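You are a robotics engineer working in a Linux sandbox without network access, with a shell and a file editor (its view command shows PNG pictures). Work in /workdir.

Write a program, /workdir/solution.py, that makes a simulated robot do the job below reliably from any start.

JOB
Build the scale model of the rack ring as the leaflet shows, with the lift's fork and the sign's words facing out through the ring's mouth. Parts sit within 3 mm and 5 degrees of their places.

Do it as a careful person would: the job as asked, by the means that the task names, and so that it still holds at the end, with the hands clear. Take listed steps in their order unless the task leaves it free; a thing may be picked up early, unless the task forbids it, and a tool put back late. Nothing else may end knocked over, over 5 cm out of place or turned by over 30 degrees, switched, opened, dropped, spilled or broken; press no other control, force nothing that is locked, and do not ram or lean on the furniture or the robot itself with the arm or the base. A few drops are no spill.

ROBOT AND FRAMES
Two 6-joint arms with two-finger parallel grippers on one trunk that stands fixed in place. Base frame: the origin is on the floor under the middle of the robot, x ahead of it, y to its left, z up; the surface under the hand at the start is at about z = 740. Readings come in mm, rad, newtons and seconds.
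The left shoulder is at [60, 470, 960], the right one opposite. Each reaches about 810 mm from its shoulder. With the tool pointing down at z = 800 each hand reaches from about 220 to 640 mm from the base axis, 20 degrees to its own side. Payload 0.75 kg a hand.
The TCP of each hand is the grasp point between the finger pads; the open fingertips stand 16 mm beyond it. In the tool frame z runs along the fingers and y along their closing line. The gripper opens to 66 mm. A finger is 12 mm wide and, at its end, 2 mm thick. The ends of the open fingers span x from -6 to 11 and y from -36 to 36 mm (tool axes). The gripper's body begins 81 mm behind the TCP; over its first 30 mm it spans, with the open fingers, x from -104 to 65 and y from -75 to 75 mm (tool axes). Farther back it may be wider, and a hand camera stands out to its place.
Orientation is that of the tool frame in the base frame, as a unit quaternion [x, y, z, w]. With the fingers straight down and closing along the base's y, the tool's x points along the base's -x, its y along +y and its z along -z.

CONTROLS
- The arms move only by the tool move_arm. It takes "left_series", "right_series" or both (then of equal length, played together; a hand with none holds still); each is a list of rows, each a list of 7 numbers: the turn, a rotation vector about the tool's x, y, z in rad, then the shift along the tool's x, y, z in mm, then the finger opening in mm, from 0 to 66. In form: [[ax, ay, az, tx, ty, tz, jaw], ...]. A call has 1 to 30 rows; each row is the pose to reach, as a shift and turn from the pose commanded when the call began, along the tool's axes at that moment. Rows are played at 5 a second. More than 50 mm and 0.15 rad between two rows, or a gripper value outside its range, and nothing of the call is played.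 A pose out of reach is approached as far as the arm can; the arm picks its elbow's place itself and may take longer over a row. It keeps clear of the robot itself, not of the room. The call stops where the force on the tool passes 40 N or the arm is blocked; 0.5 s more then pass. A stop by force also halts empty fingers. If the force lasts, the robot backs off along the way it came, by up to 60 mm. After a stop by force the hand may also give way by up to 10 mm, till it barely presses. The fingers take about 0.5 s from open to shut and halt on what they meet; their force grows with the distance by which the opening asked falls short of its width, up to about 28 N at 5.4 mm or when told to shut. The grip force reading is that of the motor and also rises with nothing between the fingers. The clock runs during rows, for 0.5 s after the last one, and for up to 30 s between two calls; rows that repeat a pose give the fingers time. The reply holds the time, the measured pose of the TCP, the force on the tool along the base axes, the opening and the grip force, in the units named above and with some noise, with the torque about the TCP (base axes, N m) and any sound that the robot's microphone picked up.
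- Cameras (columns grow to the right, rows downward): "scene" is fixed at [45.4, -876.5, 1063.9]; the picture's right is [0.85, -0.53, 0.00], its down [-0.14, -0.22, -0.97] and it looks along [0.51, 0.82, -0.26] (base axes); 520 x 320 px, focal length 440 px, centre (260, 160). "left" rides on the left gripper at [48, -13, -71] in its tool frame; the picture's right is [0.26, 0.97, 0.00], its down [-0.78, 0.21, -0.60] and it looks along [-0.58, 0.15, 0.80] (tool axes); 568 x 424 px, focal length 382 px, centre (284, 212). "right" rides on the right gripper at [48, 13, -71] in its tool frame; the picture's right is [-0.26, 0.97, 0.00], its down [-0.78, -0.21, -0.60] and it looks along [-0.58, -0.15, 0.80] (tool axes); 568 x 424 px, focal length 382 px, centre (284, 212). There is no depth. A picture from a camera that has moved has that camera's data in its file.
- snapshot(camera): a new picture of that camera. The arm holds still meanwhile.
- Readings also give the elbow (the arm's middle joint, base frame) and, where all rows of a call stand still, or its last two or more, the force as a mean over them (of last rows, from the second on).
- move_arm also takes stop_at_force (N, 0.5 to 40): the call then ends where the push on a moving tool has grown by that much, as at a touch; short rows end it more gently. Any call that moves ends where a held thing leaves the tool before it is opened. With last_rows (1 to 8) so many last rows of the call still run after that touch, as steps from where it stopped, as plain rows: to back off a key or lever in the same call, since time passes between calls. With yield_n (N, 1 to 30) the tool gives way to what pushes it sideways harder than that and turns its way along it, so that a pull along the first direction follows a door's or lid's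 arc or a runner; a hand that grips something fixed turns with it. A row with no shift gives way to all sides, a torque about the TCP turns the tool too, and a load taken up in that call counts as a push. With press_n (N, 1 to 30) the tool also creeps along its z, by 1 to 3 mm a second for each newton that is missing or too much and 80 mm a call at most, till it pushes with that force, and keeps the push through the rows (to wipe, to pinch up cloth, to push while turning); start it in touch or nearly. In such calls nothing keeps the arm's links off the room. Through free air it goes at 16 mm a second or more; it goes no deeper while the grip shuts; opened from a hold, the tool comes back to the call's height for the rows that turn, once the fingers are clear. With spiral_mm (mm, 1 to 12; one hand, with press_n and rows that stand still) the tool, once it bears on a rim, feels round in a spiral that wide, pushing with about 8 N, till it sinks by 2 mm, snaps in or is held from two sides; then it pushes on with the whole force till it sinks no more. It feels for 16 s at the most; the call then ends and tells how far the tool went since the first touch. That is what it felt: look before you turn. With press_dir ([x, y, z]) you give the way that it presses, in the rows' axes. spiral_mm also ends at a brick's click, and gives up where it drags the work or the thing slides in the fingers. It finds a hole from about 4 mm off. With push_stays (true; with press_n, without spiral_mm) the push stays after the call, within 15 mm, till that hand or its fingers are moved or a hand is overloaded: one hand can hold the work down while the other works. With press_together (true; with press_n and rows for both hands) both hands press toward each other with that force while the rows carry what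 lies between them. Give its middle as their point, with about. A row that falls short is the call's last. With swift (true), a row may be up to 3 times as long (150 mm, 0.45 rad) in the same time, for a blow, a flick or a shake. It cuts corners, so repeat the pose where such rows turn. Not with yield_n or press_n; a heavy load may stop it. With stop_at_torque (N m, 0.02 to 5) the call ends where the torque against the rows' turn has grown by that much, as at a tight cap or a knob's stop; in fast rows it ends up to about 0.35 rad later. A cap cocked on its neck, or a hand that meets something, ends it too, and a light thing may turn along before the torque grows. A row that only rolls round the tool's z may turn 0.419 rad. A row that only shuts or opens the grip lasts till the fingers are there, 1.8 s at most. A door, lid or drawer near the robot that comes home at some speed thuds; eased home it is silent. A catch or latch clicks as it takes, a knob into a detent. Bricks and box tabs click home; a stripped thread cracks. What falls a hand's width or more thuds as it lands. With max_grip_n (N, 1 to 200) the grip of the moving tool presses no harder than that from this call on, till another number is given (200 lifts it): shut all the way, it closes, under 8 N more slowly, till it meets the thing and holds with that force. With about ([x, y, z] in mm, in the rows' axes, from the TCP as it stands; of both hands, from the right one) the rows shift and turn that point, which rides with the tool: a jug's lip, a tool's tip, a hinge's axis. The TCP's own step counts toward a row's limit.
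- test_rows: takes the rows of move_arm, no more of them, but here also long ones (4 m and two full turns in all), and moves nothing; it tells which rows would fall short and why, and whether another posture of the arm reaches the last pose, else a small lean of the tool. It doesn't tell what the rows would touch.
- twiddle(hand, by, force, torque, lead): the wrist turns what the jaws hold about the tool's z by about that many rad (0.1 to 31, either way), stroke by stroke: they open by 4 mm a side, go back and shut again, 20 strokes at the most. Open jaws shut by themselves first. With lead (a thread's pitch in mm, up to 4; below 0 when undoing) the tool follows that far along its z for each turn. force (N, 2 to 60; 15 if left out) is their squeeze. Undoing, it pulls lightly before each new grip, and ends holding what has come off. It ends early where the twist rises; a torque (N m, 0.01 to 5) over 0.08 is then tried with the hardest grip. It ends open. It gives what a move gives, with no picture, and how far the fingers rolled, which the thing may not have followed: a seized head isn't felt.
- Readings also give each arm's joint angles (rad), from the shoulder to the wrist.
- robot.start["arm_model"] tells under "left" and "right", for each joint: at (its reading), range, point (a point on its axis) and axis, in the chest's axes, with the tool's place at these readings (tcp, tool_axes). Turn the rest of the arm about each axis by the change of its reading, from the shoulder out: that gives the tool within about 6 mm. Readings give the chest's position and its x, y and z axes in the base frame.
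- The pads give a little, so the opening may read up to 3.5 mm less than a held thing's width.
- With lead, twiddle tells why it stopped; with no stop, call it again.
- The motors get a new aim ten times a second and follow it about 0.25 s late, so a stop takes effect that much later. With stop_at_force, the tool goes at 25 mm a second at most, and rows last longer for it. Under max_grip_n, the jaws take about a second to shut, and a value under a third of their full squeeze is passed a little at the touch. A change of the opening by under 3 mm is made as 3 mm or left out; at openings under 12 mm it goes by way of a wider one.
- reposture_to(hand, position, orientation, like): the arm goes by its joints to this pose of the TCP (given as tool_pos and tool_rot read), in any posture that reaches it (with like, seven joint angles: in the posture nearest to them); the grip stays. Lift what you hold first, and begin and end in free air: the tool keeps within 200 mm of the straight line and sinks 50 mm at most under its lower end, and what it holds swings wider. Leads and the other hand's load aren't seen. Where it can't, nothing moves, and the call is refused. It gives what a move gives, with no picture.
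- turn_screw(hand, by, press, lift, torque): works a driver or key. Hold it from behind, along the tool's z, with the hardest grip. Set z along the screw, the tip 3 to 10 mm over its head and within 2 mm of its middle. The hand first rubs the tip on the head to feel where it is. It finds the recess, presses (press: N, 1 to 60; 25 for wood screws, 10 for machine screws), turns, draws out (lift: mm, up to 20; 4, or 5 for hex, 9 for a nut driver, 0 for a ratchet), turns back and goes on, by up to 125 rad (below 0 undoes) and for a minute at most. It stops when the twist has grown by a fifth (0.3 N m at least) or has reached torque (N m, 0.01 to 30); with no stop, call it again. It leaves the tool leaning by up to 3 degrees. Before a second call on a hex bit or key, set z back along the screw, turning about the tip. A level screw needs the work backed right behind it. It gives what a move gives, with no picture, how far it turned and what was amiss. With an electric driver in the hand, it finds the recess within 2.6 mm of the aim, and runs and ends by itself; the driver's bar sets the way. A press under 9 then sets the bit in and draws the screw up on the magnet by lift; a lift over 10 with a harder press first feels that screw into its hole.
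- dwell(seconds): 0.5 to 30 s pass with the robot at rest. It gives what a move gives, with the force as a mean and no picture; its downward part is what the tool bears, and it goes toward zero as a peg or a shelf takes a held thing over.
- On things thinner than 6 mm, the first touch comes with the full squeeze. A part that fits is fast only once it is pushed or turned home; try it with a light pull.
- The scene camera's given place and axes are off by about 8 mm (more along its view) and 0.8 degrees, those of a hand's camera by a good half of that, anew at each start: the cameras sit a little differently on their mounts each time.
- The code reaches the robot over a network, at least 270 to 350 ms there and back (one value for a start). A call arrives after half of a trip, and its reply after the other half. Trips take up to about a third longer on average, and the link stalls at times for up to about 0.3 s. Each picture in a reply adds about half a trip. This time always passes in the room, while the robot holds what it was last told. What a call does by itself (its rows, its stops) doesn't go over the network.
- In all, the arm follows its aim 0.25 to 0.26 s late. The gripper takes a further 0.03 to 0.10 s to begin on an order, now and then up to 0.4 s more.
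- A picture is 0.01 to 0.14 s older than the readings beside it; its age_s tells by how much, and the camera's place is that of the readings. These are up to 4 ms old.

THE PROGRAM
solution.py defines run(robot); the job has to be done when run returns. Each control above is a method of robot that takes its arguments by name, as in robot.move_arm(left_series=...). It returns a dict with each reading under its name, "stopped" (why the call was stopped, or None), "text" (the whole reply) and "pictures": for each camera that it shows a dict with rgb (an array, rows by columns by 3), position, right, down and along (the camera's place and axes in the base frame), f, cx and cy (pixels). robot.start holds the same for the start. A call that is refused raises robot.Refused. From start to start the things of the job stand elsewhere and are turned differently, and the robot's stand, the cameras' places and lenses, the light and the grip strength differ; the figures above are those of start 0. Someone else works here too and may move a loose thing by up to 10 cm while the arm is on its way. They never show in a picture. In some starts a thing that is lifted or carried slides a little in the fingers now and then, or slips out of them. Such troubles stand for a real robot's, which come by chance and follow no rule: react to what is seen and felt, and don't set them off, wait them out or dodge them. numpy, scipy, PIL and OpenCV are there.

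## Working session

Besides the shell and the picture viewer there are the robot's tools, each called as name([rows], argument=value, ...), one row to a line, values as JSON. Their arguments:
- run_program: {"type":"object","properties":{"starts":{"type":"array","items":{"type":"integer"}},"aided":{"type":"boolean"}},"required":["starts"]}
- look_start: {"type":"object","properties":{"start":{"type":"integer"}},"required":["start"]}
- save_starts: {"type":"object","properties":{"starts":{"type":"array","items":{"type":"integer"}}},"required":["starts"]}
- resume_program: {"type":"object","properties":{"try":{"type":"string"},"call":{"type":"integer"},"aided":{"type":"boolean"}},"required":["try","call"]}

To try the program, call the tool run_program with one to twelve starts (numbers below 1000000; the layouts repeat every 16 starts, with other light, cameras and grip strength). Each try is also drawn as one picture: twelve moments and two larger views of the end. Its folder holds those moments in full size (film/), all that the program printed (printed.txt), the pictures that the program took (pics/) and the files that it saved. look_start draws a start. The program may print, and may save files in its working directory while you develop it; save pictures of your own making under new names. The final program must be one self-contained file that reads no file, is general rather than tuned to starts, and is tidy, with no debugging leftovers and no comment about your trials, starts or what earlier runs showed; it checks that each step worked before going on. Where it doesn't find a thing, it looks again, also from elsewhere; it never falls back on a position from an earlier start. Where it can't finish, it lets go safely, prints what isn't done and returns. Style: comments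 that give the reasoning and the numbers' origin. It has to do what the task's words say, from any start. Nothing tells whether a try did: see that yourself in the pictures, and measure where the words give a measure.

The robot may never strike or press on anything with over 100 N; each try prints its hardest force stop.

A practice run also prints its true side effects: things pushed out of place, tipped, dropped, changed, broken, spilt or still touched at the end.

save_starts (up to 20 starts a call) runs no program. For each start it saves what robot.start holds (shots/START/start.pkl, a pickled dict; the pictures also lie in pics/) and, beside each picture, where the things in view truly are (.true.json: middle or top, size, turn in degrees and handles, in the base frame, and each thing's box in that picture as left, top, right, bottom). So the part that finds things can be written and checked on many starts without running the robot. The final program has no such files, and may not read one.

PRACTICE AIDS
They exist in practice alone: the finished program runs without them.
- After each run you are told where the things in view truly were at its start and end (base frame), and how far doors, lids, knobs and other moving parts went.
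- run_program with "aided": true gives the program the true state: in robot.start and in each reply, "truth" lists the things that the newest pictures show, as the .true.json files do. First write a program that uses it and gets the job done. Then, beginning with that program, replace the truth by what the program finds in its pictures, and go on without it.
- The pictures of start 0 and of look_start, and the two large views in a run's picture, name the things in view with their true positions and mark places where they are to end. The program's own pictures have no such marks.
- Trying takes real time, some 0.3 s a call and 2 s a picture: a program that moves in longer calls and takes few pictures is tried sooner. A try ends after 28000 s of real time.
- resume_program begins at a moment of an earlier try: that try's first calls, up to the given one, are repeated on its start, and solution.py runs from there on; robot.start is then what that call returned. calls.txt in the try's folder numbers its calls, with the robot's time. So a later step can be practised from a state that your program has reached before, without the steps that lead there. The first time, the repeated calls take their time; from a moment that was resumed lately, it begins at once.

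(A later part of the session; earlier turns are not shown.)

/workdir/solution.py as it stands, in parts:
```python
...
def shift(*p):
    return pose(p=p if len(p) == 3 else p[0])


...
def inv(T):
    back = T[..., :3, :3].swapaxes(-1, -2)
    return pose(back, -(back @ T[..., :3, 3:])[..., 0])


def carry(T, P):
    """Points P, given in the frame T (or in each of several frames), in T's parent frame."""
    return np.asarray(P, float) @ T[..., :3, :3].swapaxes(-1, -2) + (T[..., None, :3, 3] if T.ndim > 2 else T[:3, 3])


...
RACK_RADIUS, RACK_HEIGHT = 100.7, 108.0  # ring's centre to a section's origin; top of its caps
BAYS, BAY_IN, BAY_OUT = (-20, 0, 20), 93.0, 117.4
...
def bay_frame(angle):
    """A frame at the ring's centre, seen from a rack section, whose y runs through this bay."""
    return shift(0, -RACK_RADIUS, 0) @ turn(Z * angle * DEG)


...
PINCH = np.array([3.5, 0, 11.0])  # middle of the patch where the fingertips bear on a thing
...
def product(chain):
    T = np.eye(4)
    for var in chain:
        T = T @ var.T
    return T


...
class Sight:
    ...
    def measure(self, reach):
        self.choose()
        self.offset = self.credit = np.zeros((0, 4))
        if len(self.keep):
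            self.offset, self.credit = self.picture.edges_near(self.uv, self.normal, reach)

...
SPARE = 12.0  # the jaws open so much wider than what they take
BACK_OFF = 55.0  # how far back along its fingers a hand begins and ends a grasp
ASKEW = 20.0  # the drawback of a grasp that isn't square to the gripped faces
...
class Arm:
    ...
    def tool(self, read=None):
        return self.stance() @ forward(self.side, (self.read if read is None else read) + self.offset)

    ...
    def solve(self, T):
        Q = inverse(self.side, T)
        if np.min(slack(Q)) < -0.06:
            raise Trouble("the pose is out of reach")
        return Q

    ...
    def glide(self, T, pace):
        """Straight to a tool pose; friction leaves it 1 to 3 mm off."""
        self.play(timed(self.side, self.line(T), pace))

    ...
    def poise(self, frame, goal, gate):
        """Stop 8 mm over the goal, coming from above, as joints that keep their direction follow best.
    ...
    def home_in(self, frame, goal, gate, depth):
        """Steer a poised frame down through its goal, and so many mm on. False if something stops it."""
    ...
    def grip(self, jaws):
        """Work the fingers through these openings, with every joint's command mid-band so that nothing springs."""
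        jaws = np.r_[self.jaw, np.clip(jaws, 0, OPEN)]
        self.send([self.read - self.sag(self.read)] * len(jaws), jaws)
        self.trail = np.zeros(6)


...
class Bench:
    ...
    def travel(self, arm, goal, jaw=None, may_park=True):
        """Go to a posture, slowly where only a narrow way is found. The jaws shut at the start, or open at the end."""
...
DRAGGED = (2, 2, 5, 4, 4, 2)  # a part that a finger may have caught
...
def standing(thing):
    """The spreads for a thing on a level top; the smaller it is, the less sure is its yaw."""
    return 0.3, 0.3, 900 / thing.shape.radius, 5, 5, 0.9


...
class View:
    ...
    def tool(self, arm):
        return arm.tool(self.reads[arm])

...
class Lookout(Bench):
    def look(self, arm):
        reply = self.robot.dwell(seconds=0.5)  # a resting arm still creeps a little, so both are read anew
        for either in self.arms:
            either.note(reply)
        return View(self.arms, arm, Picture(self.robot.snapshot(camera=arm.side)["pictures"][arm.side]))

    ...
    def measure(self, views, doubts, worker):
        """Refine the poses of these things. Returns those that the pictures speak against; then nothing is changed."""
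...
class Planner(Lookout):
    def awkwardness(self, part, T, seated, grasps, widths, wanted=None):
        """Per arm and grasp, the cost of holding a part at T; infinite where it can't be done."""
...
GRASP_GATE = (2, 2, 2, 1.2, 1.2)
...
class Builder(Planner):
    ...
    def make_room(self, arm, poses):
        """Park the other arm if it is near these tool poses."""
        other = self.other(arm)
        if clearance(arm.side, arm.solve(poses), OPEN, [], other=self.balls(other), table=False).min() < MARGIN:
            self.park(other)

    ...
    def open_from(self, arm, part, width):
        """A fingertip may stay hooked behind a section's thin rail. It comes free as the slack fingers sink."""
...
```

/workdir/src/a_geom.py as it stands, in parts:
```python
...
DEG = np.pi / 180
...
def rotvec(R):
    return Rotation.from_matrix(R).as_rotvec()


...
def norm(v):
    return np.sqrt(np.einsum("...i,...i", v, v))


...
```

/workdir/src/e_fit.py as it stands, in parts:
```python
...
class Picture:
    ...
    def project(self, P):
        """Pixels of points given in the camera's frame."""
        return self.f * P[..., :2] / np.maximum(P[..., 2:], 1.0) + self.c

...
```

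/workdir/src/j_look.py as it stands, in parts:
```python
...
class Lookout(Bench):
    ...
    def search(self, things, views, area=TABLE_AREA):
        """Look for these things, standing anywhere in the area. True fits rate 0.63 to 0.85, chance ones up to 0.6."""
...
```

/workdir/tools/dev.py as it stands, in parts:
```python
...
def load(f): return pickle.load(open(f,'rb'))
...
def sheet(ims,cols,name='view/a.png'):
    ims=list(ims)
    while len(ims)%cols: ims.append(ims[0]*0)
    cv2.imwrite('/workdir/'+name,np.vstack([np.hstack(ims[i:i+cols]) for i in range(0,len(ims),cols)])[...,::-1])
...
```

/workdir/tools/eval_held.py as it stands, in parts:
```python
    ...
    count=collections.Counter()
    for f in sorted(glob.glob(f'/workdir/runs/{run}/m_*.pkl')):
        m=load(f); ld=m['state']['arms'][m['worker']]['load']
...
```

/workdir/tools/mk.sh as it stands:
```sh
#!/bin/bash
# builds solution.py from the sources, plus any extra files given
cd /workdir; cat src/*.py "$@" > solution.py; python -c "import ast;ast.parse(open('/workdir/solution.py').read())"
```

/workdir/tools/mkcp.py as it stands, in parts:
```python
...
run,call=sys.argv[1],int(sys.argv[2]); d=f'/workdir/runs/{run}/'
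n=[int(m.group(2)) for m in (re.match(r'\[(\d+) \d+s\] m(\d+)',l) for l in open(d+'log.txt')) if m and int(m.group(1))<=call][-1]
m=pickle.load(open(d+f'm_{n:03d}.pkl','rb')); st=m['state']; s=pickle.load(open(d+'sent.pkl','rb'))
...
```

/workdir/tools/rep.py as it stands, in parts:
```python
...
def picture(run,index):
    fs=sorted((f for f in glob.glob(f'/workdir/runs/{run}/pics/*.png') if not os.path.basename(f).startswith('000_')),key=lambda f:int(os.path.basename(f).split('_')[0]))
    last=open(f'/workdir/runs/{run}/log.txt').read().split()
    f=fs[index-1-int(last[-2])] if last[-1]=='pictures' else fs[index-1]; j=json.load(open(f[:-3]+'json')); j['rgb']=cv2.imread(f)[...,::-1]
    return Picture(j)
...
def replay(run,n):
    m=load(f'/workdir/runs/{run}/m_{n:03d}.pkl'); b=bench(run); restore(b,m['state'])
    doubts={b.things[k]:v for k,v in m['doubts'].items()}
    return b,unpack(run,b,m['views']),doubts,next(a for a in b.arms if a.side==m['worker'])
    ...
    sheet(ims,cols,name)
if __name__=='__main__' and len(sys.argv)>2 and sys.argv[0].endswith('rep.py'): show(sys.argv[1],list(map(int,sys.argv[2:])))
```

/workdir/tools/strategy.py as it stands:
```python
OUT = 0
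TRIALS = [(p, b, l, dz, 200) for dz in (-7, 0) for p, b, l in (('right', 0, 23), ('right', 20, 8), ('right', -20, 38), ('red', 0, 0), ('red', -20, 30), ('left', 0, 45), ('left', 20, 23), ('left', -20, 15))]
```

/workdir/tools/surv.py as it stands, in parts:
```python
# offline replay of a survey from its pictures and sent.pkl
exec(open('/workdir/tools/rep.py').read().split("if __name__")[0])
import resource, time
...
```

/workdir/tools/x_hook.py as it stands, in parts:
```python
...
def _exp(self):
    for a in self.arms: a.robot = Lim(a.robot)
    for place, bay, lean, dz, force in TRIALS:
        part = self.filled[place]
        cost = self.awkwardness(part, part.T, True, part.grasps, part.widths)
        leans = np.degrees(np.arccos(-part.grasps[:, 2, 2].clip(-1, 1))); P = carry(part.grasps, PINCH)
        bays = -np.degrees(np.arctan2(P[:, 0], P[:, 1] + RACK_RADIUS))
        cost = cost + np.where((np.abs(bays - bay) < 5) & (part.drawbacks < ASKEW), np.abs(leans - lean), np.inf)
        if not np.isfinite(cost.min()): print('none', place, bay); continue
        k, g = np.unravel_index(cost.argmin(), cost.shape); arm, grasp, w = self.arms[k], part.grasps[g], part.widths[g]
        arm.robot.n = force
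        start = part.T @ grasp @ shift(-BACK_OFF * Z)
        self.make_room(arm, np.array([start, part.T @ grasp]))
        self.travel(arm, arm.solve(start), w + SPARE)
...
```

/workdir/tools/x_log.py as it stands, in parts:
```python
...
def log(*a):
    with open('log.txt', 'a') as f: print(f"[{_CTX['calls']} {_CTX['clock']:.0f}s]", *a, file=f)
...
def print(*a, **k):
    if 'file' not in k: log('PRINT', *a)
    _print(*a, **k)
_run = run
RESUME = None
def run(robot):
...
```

```bash
cd /workdir; tail -12 runs/050_start49/log.txt | cut -c1-200; sed -n '/^def carry/,/^$/p' src/a_geom.py
```

```text
  File "solution.py", line 2466, in run
    _run(tap)
    ~~~~^^^^^
  File "solution.py", line 2355, in run
    builder.build()
    ~~~~~~~~~~~~~^^
  File "solution.py", line 2486, in _exp
    cost = cost + np.where((np.abs(bays - bay) < 5) & (part.drawbacks < ASKEW), np.abs(leans - lean), np.inf)
                           ~~~~~~~~~~~~~~~~~~~~~~~~~^~~~~~~~~~~~~~~~~~~~~~~~~~
ValueError: operands could not be broadcast together with shapes (587,3) (587,) 

[0 0s] END real 3 s 0 pictures
def carry(T, P):
    """Points P, given in the frame T (or in each of several frames), in T's parent frame."""
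    return np.asarray(P, float) @ T[..., :3, :3].swapaxes(-1, -2) + (T[..., None, :3, 3] if T.ndim > 2 else T[:3, 3])
```

```bash
cd /workdir; sed -i 's/P = carry(part.grasps, PINCH)/P = carry(part.grasps, [PINCH])[:, 0]/' tools/x_hook.py; tools/mk.sh tools/x_log.py tools/x_hook.py; sed -i "s#^RESUME = None#RESUME = '/workdir/runs/043_start49/cp_738_green.pkl'#" solution.py
```

```text
(no output)
```

resume_program(try="043_start49", call=738)

```text
start 49: the program ran to its end; ended at 1936 s after 534 calls; force stops 0; side effects: none; picture: runs/051_start49/film.png
truly, at the start (base frame, mm): model board middle [483.0, -40.0, 750.0], turned -90.0 degrees; red footed rack section middle [459.0, 390.0, 800.0], turned 104.0 degrees; rack section middle [381.0, 197.0, 794.0], turned 159.0 degrees; rack section middle [523.0, 181.0, 794.0], turned -86.0 degrees; rack section middle [668.0, 302.0, 794.0], turned 103.0 degrees; green footed rack section middle [662.0, -394.0, 800.0], turned 167.0 degrees; model pedestal middle [476.0, -268.0, 753.0], turned 25.0 degrees; model lift mast middle [557.0, -280.0, 788.0], turned -90.0 degrees; model lift fork middle [381.0, -249.0, 749.0], turned 141.0 degrees; model bin middle [670.0, -149.0, 748.0], turned 164.0 degrees; model tie beam middle [400.0, -421.0, 744.0], turned -34.0 degrees; model sign middle [619.0, -280.0, 760.0], turned -90.0 degrees
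truly, at the end (base frame, mm): model board middle [484.0, -40.0, 750.0], turned -90.0 degrees; red footed rack section middle [434.0, 47.0, 812.0], turned 30.0 degrees; rack section middle [584.0, -40.0, 806.0], turned -90.0 degrees; rack section middle [534.0, -127.0, 806.0], turned -151.0 degrees; rack section middle [534.0, 47.0, 806.0], turned -29.0 degrees; green footed rack section middle [662.0, -394.0, 800.0], turned 167.0 degrees; model pedestal middle [484.0, -40.0, 765.0], turned 90.0 degrees; model lift mast middle [482.0, -40.0, 807.0], turned -90.0 degrees; model lift fork middle [460.0, -40.0, 809.0], turned -90.0 degrees; model bin middle [445.0, -39.0, 809.0], turned -90.0 degrees; model tie beam middle [400.0, -421.0, 744.0], turned -34.0 degrees; model sign middle [619.0, -280.0, 760.0], turned -90.0 degrees; leaflet middle [871.0, 47.0, 873.0], turned -85.0 degrees
right 0 lean 23 dz -7 F 200 True 28.8 | w 28.4 gap -1.9 z 83.4 | w 43.6 gap 5.6 z 84.0 
right 20 lean 15 dz -7 F 200 True 24.4 | w 24.4 gap -1.8 z 84.1 | w 43.2 gap 6.6 z 85.6 
right -20 lean 38 dz -7 F 200 True 29.6 | w 29.2 gap -1.8 z 80.3 | w 43.6 gap 5.5 z 80.0 
red 0 lean 0 dz -7 F 200 True 24.4 | w 24.4 gap -2.3 z 84.4 | w 43.2 gap 4.5 z 84.4 
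red -20 lean 30 dz -7 F 200 True 28.8 | w 28.8 gap -2.0 z 84.2 | w 43.6 gap 4.1 z 84.3 
left 0 lean 45 dz -7 F 200 True 28.8 | w 28.8 gap -2.1 z 84.6 | w 43.6 gap 4.3 z 87.2 
left 20 lean 23 dz -7 F 200 True 29.2 | w 28.8 gap -1.9 z 80.4 | w 43.6 gap 5.1 z 80.8 
left -20 lean 30 dz -7 F 200 True 29.2 | w 29.2 gap -1.7 z 81.6 | w 43.6 gap 5.7 z 81.2 
right 0 lean 23 dz 0 F 200 True 29.2 | w 29.2 gap -2.0 z 88.2 | w 43.6 gap 3.7 z 90.0 
right 20 lean 15 dz 0 F 200 True 20.8 | w 20.8 gap -2.0 z 87.3 | w 43.6 gap 7.6 z 91.3 
right -20 lean 38 dz 0 F 200 True 22.0 | w 22.0 gap -1.0 z 92.2 | w 42.8 gap 6.8 z 91.6 
red 0 lean 0 dz 0 F 200 True 20.4 | w 20.0 gap -3.4 z 88.8 | w 43.2 gap 3.8 z 89.1 
red -20 lean 30 dz 0 F 200 True 29.6 | w 29.2 gap -2.2 z 90.4 | w 44.0 gap 4.0 z 90.9 
left 0 lean 45 dz 0 F 200 True 30.4 | w 29.6 gap -1.7 z 91.2 | w 43.2 gap 5.1 z 91.5 
left 20 lean 23 dz 0 F 200 True 21.2 | w 21.2 gap -2.1 z 89.3 | w 43.2 gap 6.1 z 90.4 
left -20 lean 30 dz 0 F 200 True 24.4 | w 24.4 gap -1.6 z 86.2 | w 43.6 gap 6.7 z 86.7 
The model is built.
```

```bash
cd /workdir; ls runs/043_start52/cp_* runs/043_start49/cp_* | tr '\n' ' '; cat > tools/x_hook4.py <<'E'

exec(open('/workdir/tools/strategy.py').read())
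def _exp(self):
    racks = [t for t in self.things.values() if isinstance(t, Section) and not t.base]
    n = 0
    for part, bay in itertools.product(racks, BAYS):
      for lean in (38, 60, 45, 30, 52):
        cost = self.awkwardness(part, part.T, False, part.grasps, part.widths)
        leans = np.degrees(np.arccos(-part.grasps[:, 2, 2].clip(-1, 1))); P = carry(part.grasps, [PINCH])[:, 0]
        bays = -np.degrees(np.arctan2(P[:, 0], P[:, 1] + RACK_RADIUS))
        cost = cost + np.where((np.abs(bays - bay) < 5) & (part.drawbacks < ASKEW) & (np.abs(leans - lean) < 4), 0, np.inf)
        if cost.min() > 8: continue
        k, g = np.unravel_index(cost.argmin(), cost.shape); arm, grasp, w = self.arms[k], part.grasps[g], part.widths[g]
        start = part.T @ grasp @ shift(-BACK_OFF * Z)
        self.make_room(arm, np.array([start, part.T @ grasp]))
        self.travel(arm, arm.solve(start), w + SPARE)
        line = f'{part.name[:5]}{part.name[-1]} {bay} lean {lean}'; has_bin = False
        for dz in DEPTHS:
            v = [self.look(arm)]; self.measure(v, {part: standing(part)}, arm)
            arm.glide(shift(5 * Z) @ part.T @ grasp @ shift(-24 * Z), 10)
            if self.measure(v + [self.look(arm)], {part: standing(part)}, arm): print('lost'); return
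            aim = shift(PINCH), shift(dz * Z) @ part.T @ grasp @ shift(PINCH), GRASP_GATE
            arm.poise(*aim); ok = arm.home_in(*aim, 0)
            arm.grip([w + 6, w, w - 6, 0, 0]); w0 = arm.width
            arm.grip([w0 + 3, w0 + 6, w0 + 10, w0 + 10]); T0 = part.T
            bad = self.measure([self.look(arm)], {part: DRAGGED}, arm)
            p = carry(inv(part.T @ bay_frame(bay)) @ arm.tool(), np.array([[-1.17, 0, 14.85], [8.84, 0, 14.85]])); g_ = p[:, 1].mean() + arm.width / 2 - BAY_OUT
            hooked = bad or g_ < 0.5
            line += f" | dz {dz} {'' if ok else 'stuck '}w {w0:.1f} gap {g_:.1f} z {p[:, 2].min():.1f}" + ' HOOKED' * bool(hooked)
            if hooked: arm.grip([w0 + 2] * 3); arm.width = w0; self.open_from(arm, part, w)
            else: arm.grip([w + SPARE] * 2)
            arm.glide(arm.tool() @ shift(-BACK_OFF * Z), 12)
            has_bin = w0 > 27 and dz == 0
        print(line); n += 1
        if n >= MOST: return
        if has_bin: break
Builder.build = _exp
Builder.retire = lambda self: None
E
cat > tools/strategy.py <<'E'
DEPTHS = (-7, 0); MOST = 26
E
tools/mk.sh tools/x_log.py tools/x_hook4.py; sed -i "s#^RESUME = None#RESUME = '/workdir/runs/043_start49/cp_368_right.pkl'#" solution.py
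```

```text
runs/043_start49/cp_147_mast.pkl runs/043_start49/cp_205_fork.pkl runs/043_start49/cp_223_fork.pkl runs/043_start49/cp_288_bin.pkl runs/043_start49/cp_318_bin.pkl runs/043_start49/cp_368_right.pkl runs/043_start49/cp_407_right.pkl runs/043_start49/cp_475_back.pkl runs/043_start49/cp_508_back.pkl runs/043_start49/cp_578_left.pkl runs/043_start49/cp_613_left.pkl runs/043_start49/cp_677_red.pkl runs/043_start49/cp_738_green.pkl runs/043_start49/cp_750.pkl runs/043_start49/cp_784.pkl runs/043_start49/cp_787.pkl runs/043_start49/cp_828_green.pkl runs/043_start49/cp_894_tiebeam.pkl runs/043_start49/cp_89_pedestal.pkl runs/043_start49/cp_951_sign.pkl runs/043_start52/cp_148_mast.pkl runs/043_start52/cp_204_fork.pkl runs/043_start52/cp_283_bin.pkl runs/043_start52/cp_330_right.pkl runs/043_start52/cp_391_back.pkl runs/043_start52/cp_496_left.pkl runs/043_start52/cp_700_left.pkl runs/043_start52/cp_751_red.pkl runs/043_start52/cp_817_green.pkl runs/043_start52/cp_880_tiebeam.pkl runs/043_start52/cp_88_pedestal.pkl runs/043_start52/cp_946_sign.pkl 
```

resume_program(try="043_start49", call=368)

```text
start 49: the program ran to its end; ended at 2044 s after 935 calls; force stops 0; side effects: none; picture: runs/052_start49/film.png
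truly, at the start (base frame, mm): model board middle [483.0, -40.0, 750.0], turned -90.0 degrees; red footed rack section middle [459.0, 390.0, 800.0], turned 104.0 degrees; rack section middle [381.0, 197.0, 794.0], turned 159.0 degrees; rack section middle [523.0, 181.0, 794.0], turned -86.0 degrees; rack section middle [668.0, 302.0, 794.0], turned 103.0 degrees; green footed rack section middle [662.0, -394.0, 800.0], turned 167.0 degrees; model pedestal middle [476.0, -268.0, 753.0], turned 25.0 degrees; model lift mast middle [557.0, -280.0, 788.0], turned -90.0 degrees; model lift fork middle [381.0, -249.0, 749.0], turned 141.0 degrees; model bin middle [670.0, -149.0, 748.0], turned 164.0 degrees; model tie beam middle [400.0, -421.0, 744.0], turned -34.0 degrees; model sign middle [619.0, -280.0, 760.0], turned -90.0 degrees
truly, at the end (base frame, mm): model board middle [483.0, -40.0, 750.0], turned -90.0 degrees; rack section middle [417.0, 251.0, 764.0], turned 178.0 degrees; rack section middle [523.0, 181.0, 794.0], turned -86.0 degrees; rack section middle [660.0, 308.0, 794.0], turned 130.0 degrees; green footed rack section middle [665.0, -375.0, 800.0], turned 168.0 degrees; model pedestal middle [483.0, -40.0, 765.0], turned 90.0 degrees; model lift mast middle [481.0, -40.0, 807.0], turned -90.0 degrees; model lift fork middle [459.0, -40.0, 809.0], turned -90.0 degrees; model bin middle [445.0, -39.0, 809.0], turned -90.0 degrees; model tie beam middle [400.0, -421.0, 744.0], turned -34.0 degrees; model sign middle [619.0, -280.0, 760.0], turned -90.0 degrees
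red-fn -20 lean 38 | dz -7 w 28.8 gap 2.5 z 83.5 | dz 0 w 30.0 gap 4.1 z 90.2
red-fn 0 lean 38 | dz -7 w 29.2 gap 3.3 z 83.4 | dz 0 w 21.6 gap 3.7 z 88.7
red-fn 0 lean 45 | dz -7 w 28.0 gap 7.6 z 84.9 | dz 0 w 26.0 gap 9.7 z 90.1
red-fn 0 lean 30 | dz -7 w 29.6 gap 3.4 z 84.0 | dz 0 w 21.6 gap 4.2 z 90.8
red-fn 0 lean 52 | dz -7 w 30.4 gap 3.6 z 84.0 | dz 0 w 22.8 gap 4.5 z 91.2
red-fn 20 lean 30 | dz -7 w 29.6 gap 3.1 z 80.5 | dz 0 w 30.0 gap 3.6 z 91.3
greenn -20 lean 38 | dz -7 stuck w 21.2 gap 2.8 z 89.3 | dz 0 w 22.0 gap 4.2 z 91.2
greenn -20 lean 60 | dz -7 w 24.4 gap 3.4 z 84.0 | dz 0 w 22.0 gap -0.4 z 90.8 HOOKED
greenn -20 lean 45 | dz -7 w 24.4 gap 2.8 z 83.7 | dz 0 w 21.6 gap 7.7 z 90.8
greenn -20 lean 30 | dz -7 w 24.4 gap 1.9 z 84.2 | dz 0 w 21.6 gap 4.1 z 92.3
greenn -20 lean 52 | dz -7 w 24.4 gap 3.2 z 84.4 | dz 0 w 21.6 gap 3.3 z 90.6
greenn 0 lean 38 | dz -7 w 28.8 gap 3.2 z 84.2 | dz 0 w 29.2 gap 3.0 z 88.2
greenn 20 lean 38 | dz -7 w 27.6 gap 6.9 z 85.8 | dz 0 w 22.0 gap 7.7 z 90.9
greenn 20 lean 30 | dz -7 w 29.2 gap 3.2 z 82.3 | dz 0 w 22.0 gap 3.9 z 90.6
plain1 0 lean 38 | dz -7 w 28.8 gap 2.1 z 87.1 | dz 0 stuck w 30.4 gap 4.3 z 98.1
plain1 20 lean 38 | dz -7 w 27.2 gap 8.5 z 85.8 | dz 0 w 22.0 gap 4.8 z 91.3
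plain1 20 lean 45 | dz -7 w 28.0 gap 6.9 z 86.0 | dz 0 w 23.6 gap 5.9 z 93.1
plain1 20 lean 30 | dz -7 w 29.2 gap 2.3 z 83.2 | dz 0 w 21.6 gap 3.4 z 90.3
plain2 -20 lean 38 | dz -7 w 29.6 gap 3.6 z 83.7 | dz 0 w 22.0 gap 3.9 z 91.3
plain2 -20 lean 30 | dz -7 w 24.8 gap 2.0 z 84.6 | dz 0 w 21.6 gap 3.4 z 91.4
plain2 -20 lean 52 | dz -7 w 24.4 gap 3.2 z 86.0 | dz 0 w 21.6 gap -0.0 z 91.2 HOOKED
plain2 0 lean 30 | dz -7 w 28.8 gap 3.8 z 82.8 | dz 0 w 29.6 gap 3.4 z 91.3
plain2 20 lean 38 | dz -7 w 29.2 gap 3.6 z 84.2 | dz 0 w 22.4 gap 3.2 z 90.7
plain2 20 lean 45 | dz -7 w 28.0 gap 8.3 z 85.0 | dz 0 w 22.4 gap 9.1 z 91.0
lost
The model is built.
```

```bash
cd /workdir; grep -nE "HEARD|STOPPED|AMISS|PRINT" runs/052_start49/log.txt | cut -c1-170 | tail -22; tail -25 runs/052_start49/log.txt | cut -c1-170
```

```text
245:[254 1060s] PRINT greenn -20 lean 38 | dz -7 stuck w 21.2 gap 2.8 z 89.3 | dz 0 w 22.0 gap 4.2 z 91.2
285:[297 1120s] PRINT greenn -20 lean 60 | dz -7 w 24.4 gap 3.4 z 84.0 | dz 0 w 22.0 gap -0.4 z 90.8 HOOKED
321:[334 1172s] PRINT greenn -20 lean 45 | dz -7 w 24.4 gap 2.8 z 83.7 | dz 0 w 21.6 gap 7.7 z 90.8
359:[373 1232s] PRINT greenn -20 lean 30 | dz -7 w 24.4 gap 1.9 z 84.2 | dz 0 w 21.6 gap 4.1 z 92.3
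397:[412 1285s] PRINT greenn -20 lean 52 | dz -7 w 24.4 gap 3.2 z 84.4 | dz 0 w 21.6 gap 3.3 z 90.6
432:[448 1337s] PRINT greenn 0 lean 38 | dz -7 w 28.8 gap 3.2 z 84.2 | dz 0 w 29.2 gap 3.0 z 88.2
472:[489 1395s] PRINT greenn 20 lean 38 | dz -7 w 27.6 gap 6.9 z 85.8 | dz 0 w 22.0 gap 7.7 z 90.9
512:[530 1455s] PRINT greenn 20 lean 30 | dz -7 w 29.2 gap 3.2 z 82.3 | dz 0 w 22.0 gap 3.9 z 90.6
553:[572 1517s] PRINT plain1 0 lean 38 | dz -7 w 28.8 gap 2.1 z 87.1 | dz 0 stuck w 30.4 gap 4.3 z 98.1
591:[611 1571s] PRINT plain1 20 lean 38 | dz -7 w 27.2 gap 8.5 z 85.8 | dz 0 w 22.0 gap 4.8 z 91.3
632:[653 1630s] PRINT plain1 20 lean 45 | dz -7 w 28.0 gap 6.9 z 86.0 | dz 0 w 23.6 gap 5.9 z 93.1
669:[691 1687s] PRINT plain1 20 lean 30 | dz -7 w 29.2 gap 2.3 z 83.2 | dz 0 w 21.6 gap 3.4 z 90.3
704:[727 1741s] PRINT plain2 -20 lean 38 | dz -7 w 29.6 gap 3.6 z 83.7 | dz 0 w 22.0 gap 3.9 z 91.3
739:[763 1791s] PRINT plain2 -20 lean 30 | dz -7 w 24.8 gap 2.0 z 84.6 | dz 0 w 21.6 gap 3.4 z 91.4
793:[821 1872s] PRINT plain2 -20 lean 52 | dz -7 w 24.4 gap 3.2 z 86.0 | dz 0 w 21.6 gap -0.0 z 91.2 HOOKED
829:[858 1928s] PRINT plain2 0 lean 30 | dz -7 w 28.8 gap 3.8 z 82.8 | dz 0 w 29.6 gap 3.4 z 91.3
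863:[893 1978s] PRINT plain2 20 lean 38 | dz -7 w 29.2 gap 3.6 z 84.2 | dz 0 w 22.4 gap 3.2 z 90.7
898:[929 2034s] PRINT plain2 20 lean 45 | dz -7 w 28.0 gap 8.3 z 85.0 | dz 0 w 22.4 gap 9.1 z 91.0
900:[932 2039s] m149 AMISS ['plain rack section 2'] plain ra 177/0.05 [0. 0. 0. 0. 0. 0.]
902:[935 2044s] m150 AMISS ['plain rack section 2'] plain ra 177/0.05 182/0.05 [0. 0. 0. 0. 0. 0.]
903:[935 2044s] PRINT lost
904:[935 2044s] PRINT The model is built.
[913 2011s] m146  plain ra 179/0.85 [-0.1   0.03 -0.08 -0.05 -0.23  0.05]
[914 2014s]   glide miss [-0.02  0.29 -0.27 -1.66 -0.79 -0.67]
[916 2015s] m147  plain ra 179/0.84 162/0.84 [ 0.05 -0.05  0.04 -0.04  0.15  0.02]
[917 2018s]   glide miss [-0.24  0.38 -0.02 -0.39 -0.56 -0.32]
[918 2019s]   glide miss [ 0.25 -0.02 -0.09 -1.03 -0.19 -0.84]
[919 2020s]    slide [-0. -0. -2.] -> [-0.19  0.55 -1.86] F [0.9, -0.5, 2.0] z 850.6
[919 2020s]   poised [ 0.46 -0.09 -0.09 -1.2   0.41  7.31]
[920 2021s]     creep [ 5.84 -2.24  2.24] -> [ 0.33 -1.34 -0.78] F [-2.0, 2.8, 0.1] [ 0.74  0.07 -0.29 -0.92 -0.95  6.5 ]
[921 2022s]     creep [-1.8   5.08 -5.24] -> [ 1.05  1.22 -1.83] F [0.3, 0.1, 2.3] [ 0.48 -0.11 -0.49  0.17  0.2   4.7 ]
[922 2023s]     creep [ 0.16 -0.32 -2.84] -> [-0.11  0.4  -2.8 ] F [0.7, -1.2, 1.7] [ 0.53 -0.05 -0.48  0.06  0.6   1.9 ]
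[923 2024s]     creep [ 2.72 -3.56  1.52] -> [ 0.13 -0.36 -2.22] F [-3.1, 1.6, 0.4] [ 0.7   0.23 -0.37  0.16  0.28 -0.37]
[923 2024s]   home_in depth 0 True creeps 4 off [ 0.7   0.23 -0.37  0.16  0.28 -0.37]
[924 2027s]   grip [37.4 31.4 25.4  0.   0. ] width 22.4 force 24.6 moved [-0.13 -0.21  0.    0.85 -0.41  0.7 ]
[925 2029s]   grip [25.4 28.4 32.4 32.4] width 32.4 force 0.0 moved [ 0.04  0.15  0.2  -0.57  0.32 -0.24]
[927 2030s] m148  plain ra 121/0.83 [-0.26 -0.2   4.2  -3.83  5.24  0.33]
[928 2033s]   grip [43.4 43.4] width 43.2 force 0.1 moved [-0.15 -0.12  0.04  0.31 -0.18  0.61]
[929 2034s]   glide miss [-0.18  0.02  0.21 -0.88  0.28  0.19]
[929 2034s] PRINT plain2 20 lean 45 | dz -7 w 28.0 gap 8.3 z 85.0 | dz 0 w 22.4 gap 9.1 z 91.0
[930 2038s]   travel left to [383.37 187.71 892.29] miss [ 0.06  0.35 -0.17 -0.54 -0.61 -0.94] width 43.2
[932 2039s] m149 AMISS ['plain rack section 2'] plain ra 177/0.05 [0. 0. 0. 0. 0. 0.]
[933 2042s]   glide miss [ 0.17  0.22 -0.32 -0.32  0.12 -0.26]
[935 2044s] m150 AMISS ['plain rack section 2'] plain ra 177/0.05 182/0.05 [0. 0. 0. 0. 0. 0.]
[935 2044s] PRINT lost
[935 2044s] PRINT The model is built.
[935 2044s] END real 738 s 150 pictures
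```

View /workdir/runs/052_start49/film.png

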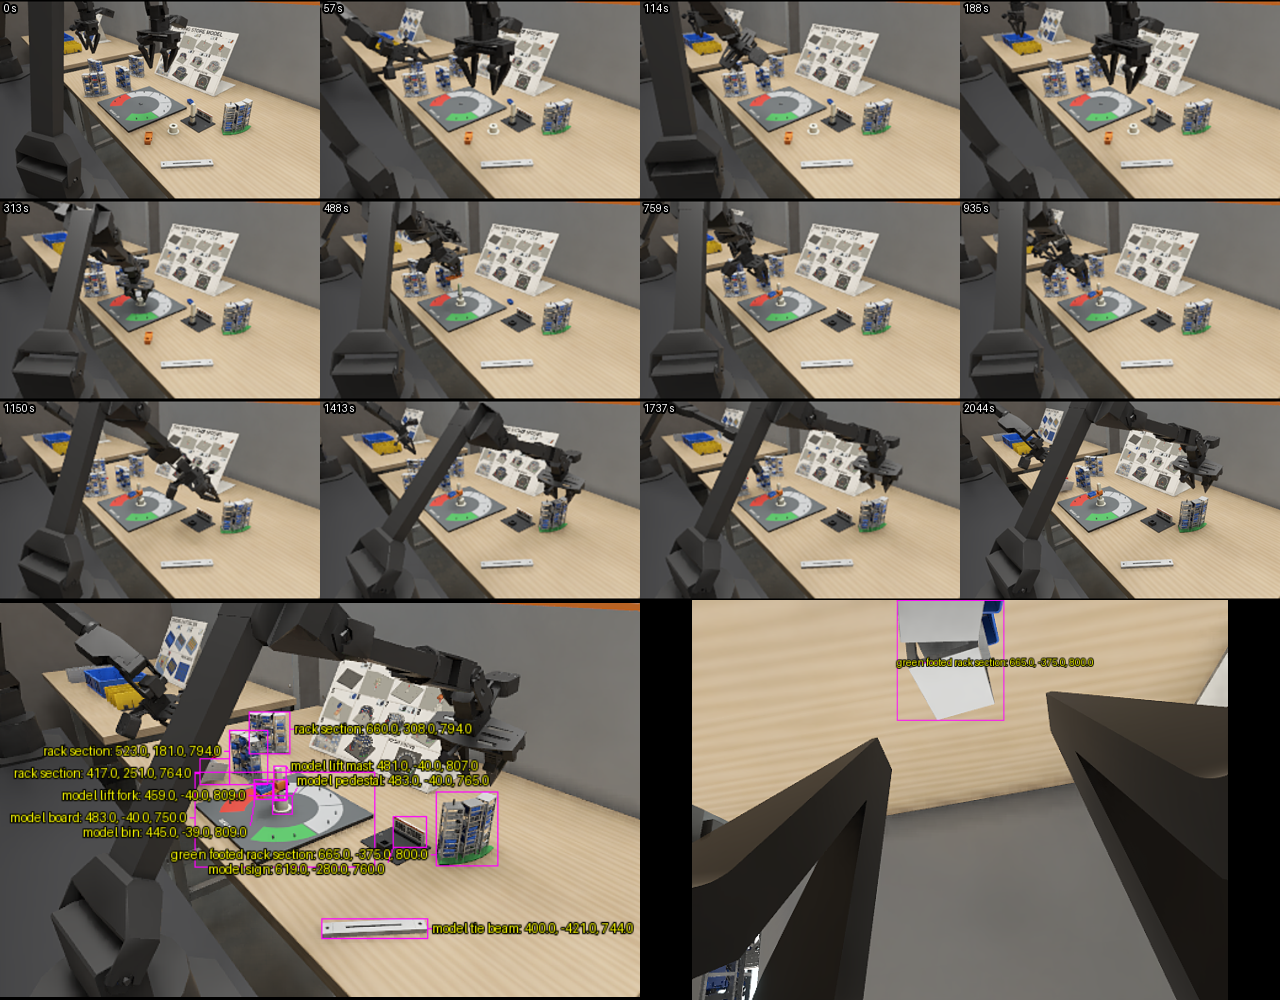

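```bash
cd /workdir; export OMP_NUM_THREADS=1 OPENBLAS_NUM_THREADS=1; cat > /tmp/t82.py <<'E'
exec(open('/workdir/tools/rep.py').read().split("if __name__")[0])
import re
for run in sorted(glob.glob('/workdir/runs/043_*')):
    L=open(run+'/log.txt').read().split('\n'); out=[]
    for i,l in enumerate(L):
        if 'PICK' in l: lean=re.search(r'lean (\d+)',l).group(1); name=l.split('PICK ')[1]
        if 'home_in depth 0' in l: hz=float(l.replace(']',' ').split()[-1])
        if 'grip [' in l and ' 0.   0. ]' in l and 'rack' in name:
            w=float(re.search(r'width ([\d.]+)',l).group(1)); mz=float(l.replace(']',' ').split()[-1])
            ms=[int(m.group(1)) for m in (re.search(r'\] m(\d+)',x) for x in L[i:i+40]) if m][:3]
            st=load(run+f'/m_{ms[1]:03d}.pkl')['state']
            for a in st['arms'].values():
                if a['load'] and 'rack' in a['load']:
                    p=carry(inv(a['hold']),np.array([[-1.17,0,14.85],[8.84,0,14.85]]))
                    R=a['hold'][:3,:3]
                    out.append(f"{lean}:{w:.0f}:h{hz:.1f}{mz:+.1f}:z{p[:,2].min():.1f}:r{np.degrees(np.arcsin(R[1,2])):.1f}")
    print(run[-2:],' '.join(out))
E
python /tmp/t82.py
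```

```text
48 30:30:h-1.1-0.3:z89.7:r0.0 8:29:h-0.4-0.2:z90.1:r0.2 23:30:h-0.5-0.4:z89.5:r0.2 8:29:h-0.8+0.0:z90.2:r0.0 30:30:h0.1-0.1:z91.1:r0.2 38:24:h0.4-0.1:z100.9:r0.5 23:30:h-0.1-0.1:z90.6:r0.5
49 23:30:h0.1-0.7:z90.1:r-0.5 23:30:h0.4-0.1:z91.4:r0.2 0:29:h-0.5-0.9:z89.7:r-0.1 60:23:h-0.2+0.0:z100.6:r-0.2 38:23:h-0.2-0.3:z100.2:r-0.1 38:30:h-0.8-0.3:z89.6:r-0.2 15:23:h-1.9-0.0:z98.7:r-0.5 23:30:h0.0+0.5:z91.2:r0.1 23:30:h0.0-0.5:z90.8:r0.1
50 15:29:h-0.7+0.1:z90.3:r-0.1 15:29:h-0.1+0.2:z91.0:r0.1 38:30:h-1.4+0.6:z89.4:r-0.2 60:23:h-0.6-0.2:z99.9:r-0.3 23:30:h0.2+0.1:z90.9:r-0.2 30:30:h-0.1+0.2:z91.0:r-1.0 15:23:h-0.5+0.1:z100.3:r0.8 30:23:h-1.2-0.1:z99.4:r0.2
51 38:23:h-0.5+0.1:z100.6:r-0.3 30:29:h-1.1+0.3:z90.0:r0.2 8:29:h-0.2+0.1:z90.4:r0.9 0:23:h-0.1+0.0:z100.6:r-1.0 30:23:h-0.1-0.9:z99.9:r-0.4
52 38:23:h0.4-0.7:z100.2:r-0.5 45:23:h-1.0+0.1:z100.5:r1.2 30:29:h-0.2+0.0:z90.9:r-0.2 23:29:h-1.2+1.1:z89.5:r-0.2 0:29:h0.3+0.0:z91.2:r-0.0
53 30:30:h-1.4+0.1:z89.9:r0.1 23:30:h0.3-0.2:z91.0:r0.2 45:24:h-0.7+0.6:z100.3:r0.3 23:24:h0.1-0.1:z99.7:r0.1 15:29:h-1.3-0.3:z89.5:r0.3
54 8:29:h0.3-0.3:z91.1:r0.2 23:30:h-0.7+0.7:z90.7:r0.1 30:24:h-0.9-0.0:z99.4:r-0.3 15:30:h0.2+0.1:z91.2:r-0.3 8:24:h-0.3+0.1:z100.0:r0.1 8:29:h-0.8-0.1:z90.5:r0.8
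55 8:29:h-0.5+0.7:z91.5:r0.4 38:30:h-0.9+0.8:z90.4:r0.1 8:29:h-0.3-0.1:z90.7:r0.0 60:23:h-0.0-0.2:z101.6:r-0.3 8:29:h-0.3+0.2:z90.5:r-0.1 30:30:h-0.1+0.1:z90.8:r-0.1 15:23:h-0.1-0.9:z99.6:r-0.3 45:23:h-0.6-1.4:z98.8:r0.7
```

```bash
cd /workdir; export OMP_NUM_THREADS=1 OPENBLAS_NUM_THREADS=1; cat > /tmp/t83.py <<'E'
exec(open('/workdir/tools/rep.py').read().split("if __name__")[0])
import re
for run in sorted(glob.glob('/workdir/runs/04[23]_*')+glob.glob('/workdir/runs/033_*')):
    prev={}; out=[]
    for f in sorted(glob.glob(run+'/m_*.pkl')):
        st=load(f)['state']; n=int(f[-7:-4])
        for side,a in st['arms'].items():
            if not a['load']: prev.pop(side,None); continue
            H=shift(-PINCH)@a['hold']
            if side in prev and prev[side][0]==a['load']:
                D=H@inv(prev[side][1]); r=rotvec(D[:3,:3])/DEG; t=D[:3,3]
                if (norm(r)>2.5 or norm(t)>2) and norm(r)<60: out.append(f"m{n-1}{'*' if prev[side][2]==1 else ''} {a['load'][:5]} r{np.round(r,0)} t{np.round(t,1)}".replace('  ',' '))
                prev[side]=(a['load'],H,prev[side][2]+1)
            else: prev[side]=(a['load'],H,1)
    print(run[-11:],'; '.join(o for o in out if '*' not in o), '| first:', len([o for o in out if '*' in o]))
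E
python /tmp/t83.py
```

```text
033_start17 m35 bin r[-0. -4. -1.] t[-0.1 0.  0.1]; m106 sign r[-1. 3. 0.] t[-0.8 0.1 0.1]; m107 sign r[-1. -4. -1.] t[ 1.2 0.4 -0.5] | first: 0
033_start24  | first: 1
033_start25  | first: 0
033_start26 m97 sign r[ 0. -3. -0.] t[ 1.9 0.2 -0.8] | first: 0
033_start27 m84 tie b r[-0. -7. -0.] t[ 0.1 -0. -0.1] | first: 1
033_start28  | first: 0
033_start30 m33 bin r[ 0. -3. -0.] t[-0.4 -0.  0.4] | first: 0
033_start31 m100 sign r[1. 6. 0.] t[ 0.9 -0.6 3.5]; m101 sign r[-1. -8. -1.] t[-2.2 0.5 -1.7]; m103 sign r[-1. 2. 2.] t[ 3.3 0.3 -2.7] | first: 1
042_start32  | first: 0
042_start33  | first: 0
042_start34 m43 bin r[-0. 5. -0.] t[-0.2 0.1 0.6]; m135 sign r[ 0. -3. 0.] t[-0. -0.3 2.2]; m136 sign r[ 0. -2. -1.] t[ 3.4 0.4 -0.1]; m144 sign r[ 0. -1. 0.] t[-1.8 -0. -1.5]; m146 sign r[ 0. -1. 0.] t[-2.1 -0.3 0.5]; m147 sign r[-0. 3. -0.] t[ 0.3 0.2 -0.2]; m148 sign r[ 0. -3. 0.] t[ 0.  0. -1.3]; m150 sign r[ 0. -2. -0.] t[ 2.6 0.3 -0.2]; m151 sign r[-0. -1. 0.] t[-1.9 -0.1 -0.9]; m155 sign r[ 0. -1. 0.] t[2.3 0. 0.1]; m160 sign r[ 0. -3. -0.] t[ 1.4 0.2 -0.3]; m161 sign r[-1. 4. 1.] t[-2. -0.3 0.7]; m163 sign r[-0. -2. -0.] t[2.4 0.5 1.2]; m164 sign r[-1. 2. 0.] t[9.8 1.3 7.8]; m165 sign r[ 0. -0. -0.] t[14.9 7. -2.7]; m166 sign r[ 0. -0. -0.] t[14.9 7. -2.7]; m167 sign r[ 0. -0. -0.] t[14.9 7. -2.7]; m168 sign r[ 0. -0. -0.] t[14.9 7. -2.7]; m169 sign r[ 0. -0. -0.] t[14.9 7. -2.7]; m170 sign r[-9. 7. 7.] t[ 13.4 13.1 -14.1]; m171 sign r[-0. 0. 0.] t[ 51.5 67. -71.6]; m172 sign r[-0. 0. 0.] t[ 51.5 67. -71.6]; m173 sign r[-0. 0. 0.] t[ 51.5 67. -71.6]; m174 sign r[-0. 0. 0.] t[ 51.5 67. -71.6]; m175 sign r[-0. 0. 0.] t[ 51.5 67. -71.6] | first: 1
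042_start35 m104 tie b r[-0. -3. -1.] t[ 1.2 0.3 -0.6] | first: 0
042_start36 m103 sign r[0. 3. 0.] t[ 0.  0.1 -1.3] | first: 1
042_start37  | first: 1
042_start38 m29 bin r[0. 5. 1.] t[ 1.  0.5 -1.5]; m101 tie b r[0. 0. 0.] t[ 1.7 0.2 -1.1]; m109 sign r[-0. 1. 0.] t[ 0.4 0.4 -3.3] | first: 1
042_start39  | first: 4
042_start40  | first: 0
042_start44  | first: 0
042_start45  | first: 0
042_start46 m88 plain r[1. 1. 1.] t[ 3.8 -0.6 -7.2] | first: 1
043_start48 m25 fork r[ 1. -6. -0.] t[-0.6 0.  0.6]; m41 plain r[ 2. -0. -1.] t[ 0.3 -0.2 0.7]; m85 red-f r[-0. 2. 0.] t[-3.6 0.1 4. ]; m95 green r[-2. -0. 2.] t[1. 0.4 0.9]; m105 tie b r[ 0. -6. -0.] t[-0.3 0.2 0.2]; m107 tie b r[-0. -4. -0.] t[-0.6 -0.1 0.8] | first: 0
043_start49 m34 bin r[ 0. -8. -1.] t[ 0.9 0.2 -0.9]; m134 sign r[ 0. -1. 0.] t[ 2.1 0.1 -1.3] | first: 1
043_start50 m130 sign r[ 0. -1. -0.] t[ 1.5 0.3 -1.8]; m131 sign r[-0. 3. 0.] t[ 0.3 0. -0.4] | first: 1
043_start51 m24 fork r[-1. -3. 0.] t[0.1 0.1 0.9]; m106 sign r[-0. -4. -1.] t[-3.9 0.5 0.6]; m107 sign r[1. 4. 1.] t[ 0.4 -0.6 3.6] | first: 2
043_start52 m39 plain r[ 1. -1. -1.] t[4.8 0. 1.3]; m77 plain r[ 3. -1. 2.] t[-0.1 -0.6 -0. ]; m96 green r[-3. -0. -0.] t[-0.  0.5 0.7] | first: 1
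043_start53 m70 red-f r[-0. 4. 0.] t[1.5 0. 3.4]; m100 sign r[0. 0. 0.] t[-0.6 0.3 -2.5] | first: 0
043_start54 m29 bin r[-0. -3. -0.] t[-0.4 -0.1 0.5]; m102 sign r[0. 1. 0.] t[ 0.3 0.3 -2.1] | first: 0
043_start55 m33 bin r[1. 1. 1.] t[ 1.1 0.4 -2.5]; m34 bin r[ 0. -2. 1.] t[-0.1 -0.1 -0. ]; m77 plain r[-0. 0. -0.] t[ 4.4 -0.4 -8.1] | first: 0
```

```bash
cd /workdir; export OMP_NUM_THREADS=1 OPENBLAS_NUM_THREADS=1; for a in "043_start48 m85" "043_start53 m70" "043_start52 m39" "043_start55 m77"; do set -- $a; echo "== $a"; grep -B7 -A1 "\] $2 " runs/$1/log.txt | cut -c1-190; done; python - <<'E'
exec(open('/workdir/tools/rep.py').read().split("if __name__")[0])
ims=[]
for run,ns in (('043_start48',(84,85)),('043_start53',(69,70)),('043_start52',(38,39))):
  for n in ns:
    b,views,doubts,w=replay(run,n); v=views[-1]
    uv=v.picture.project(carry(inv(w.mount),PINCH)); im=cv2.resize(v.picture.rgb,None,fx=1.5,fy=1.5,interpolation=cv2.INTER_CUBIC)
    im=cv2.getRectSubPix(im,(560,360),tuple(uv*1.5+[0,-30])); cv2.putText(im,f'{run[-2:]} m{n}',(5,20),0,0.7,(255,0,0),2); ims.append(im)
sheet(ims,2)
E
```

```text
== 043_start48 m85
[633 1045s]     creep [-0.44  3.   -1.36] -> [ 0.31  0.11 -0.46] F [-2.7, -1.6, 0.9] [-0.68 -0.54  0.07 -0.15  0.55  0.44]
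[633 1045s]   home_in depth 0 True creeps 3 off [-0.68 -0.54  0.07 -0.15  0.55  0.44]
[634 1048s]   grip [30.4 24.4 18.4  0.   0. ] width 23.5 force 21.5 moved [ 0.   -0.    0.    0.05  0.   -0.1 ]
[635 1050s]   glide miss [ 0.19  0.04 -0.02 -0.54  0.74  0.04]
[637 1051s] m84  red-foot 184/0.81 [ 0.09  0.13  0.03 -0.12  0.35  0.26]
[637 1051s] INSERT red-footed rack section red
[638 1056s]   travel left to [552.32  58.26 907.15] miss [-0.18 -0.41 -0.17 -1.49 -0.74  1.22] width 23.5
[640 1058s] m85  board 75/0.86 [ 0.06 -0.09  0.09 -0.02  0.45 -0.22] | red-foot 179/0.77 [-1.63 -0.87 -0.15  1.3  -2.79 -5.3 ]
[642 1069s]   travel right to [619.79 -96.32 876.25] miss [ 0.16  0.05 -0.37 -0.69 -1.04  2.27] width 65.8
== 043_start53 m70
[552 914s]   home_in depth 0 True creeps 3 off [-0.03 -0.01  0.07  0.61 -0.19  0.11]
[553 917s]   grip [30.4 24.4 18.4  0.   0. ] width 23.5 force 32.2 moved [ 0.15 -0.09 -0.22  0.24  0.06 -0.11]
[554 919s]   glide miss [ 0.11  0.42 -0.27 -0.68 -0.36 -0.32]
[556 920s] m69  red-foot 184/0.82 [-0.2  -0.4  -0.13  2.18 -0.92  0.83]
[556 920s] INSERT red-footed rack section red
[557 926s]   travel right to [ 329.78 -400.97 1010.89] miss [-0.17 -0.13  0.05 -0.22 -1.47  0.89] width 66.0
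[559 946s]   travel left to [ 267.22 -104.56  910.61] miss [-0.1   0.18  0.05 -0.68 -0.65  0.98] width 23.5
[561 947s] m70  board 86/0.86 [ 0.11 -0.12  0.05  1.9   0.84  0.03] | red-foot 172/0.82 [ 3.93  1.53 -0.01 -2.83  7.36 -3.58]
[562 952s]   travel right to [ 289.77 -227.18  898.99] miss [-0.33  0.04  0.07  1.31  0.09 -0.52] width 66.0
== 043_start52 m39
[349 657s] INSERT plain rack section 1 right
[350 664s]   travel right to [ 468.78 -209.63  909.73] miss [ 0.05 -0.15  0.15  0.12  0.06  0.4 ] width 23.4
[352 666s] m37  board 3/0.88 [ 0.05  0.08 -0.05 -0.91 -0.1  -0.05] | plain ra 79/0.76 [ 0.04  0.12  0.03 -0.27  0.06 -0.11]
[353 671s]   travel left to [443.78 -94.16 911.9 ] miss [-0.02 -0.1  -0.24  1.05  0.07  0.75] width 65.9
[359 677s] m38  board 289/0.85 4/0.88 [ 0.27  0.05  0.14 -0.6   0.83  0.43] | plain ra 198/0.72 79/0.80 [-0.22 -0.01  0.02 -0.07 -0.34 -0.04]
[360 680s]   glide miss [ 0.09 -0.12 -0.29  1.24 -0.1   0.79]
[361 682s]   glide miss [-0.42  0.19  0.21 -1.31 -0.97 -1.63]
[365 685s] m39  board 243/0.84 75/0.86 [-0.16 -0.09  0.04  0.49 -0.67 -0.45] | plain ra 227/0.75 82/0.75 [-1.19 -1.24 -0.12 -0.45 -3.12 -3.75]
[366 688s]   glide miss [-0.47  0.1   0.14 -0.64  0.06 -1.17]
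== 043_start55 m77
[611 1049s]   grip [30.4 24.4 18.4  0.   0. ] width 23.0 force 33.2 moved [ 0.09  0.08 -0.12 -0.54  0.   -0.23]
[612 1051s]   glide miss [0.11 0.06 0.24 0.3  0.5  1.88]
[614 1052s] m75  plain ra 46/0.79 [-0.61 -0.12 -0.07  0.48 -1.32 -1.16]
[614 1052s] INSERT plain rack section 1 back
[615 1057s]   travel left to [655.12  79.77 909.85] miss [ 0.06  0.15 -0.01 -1.12 -0.04  0.92] width 23.0
[617 1058s] m76  board 0/0.00 [0. 0. 0. 0. 0. 0.] | plain ra 46/0.79 [ 0.08  0.14 -0.04 -0.39  0.39 -0.18]
[618 1066s]   travel right to [562.6  -26.82 905.12] miss [ 0.44 -0.09  0.02 -1.16  1.51  0.01] width 65.9
[624 1071s] m77  board 168/0.80 0/0.00 [-0.13 -0.06 -0.02 -0.46  0.49 -0.24] | plain ra 203/0.58 44/0.77 [ 0.21  0.13  0.36 -3.49  8.96  0.27]
[625 1076s]   glide miss [ 0.03 -0.17  0.18  1.83  1.44  0.38]
```

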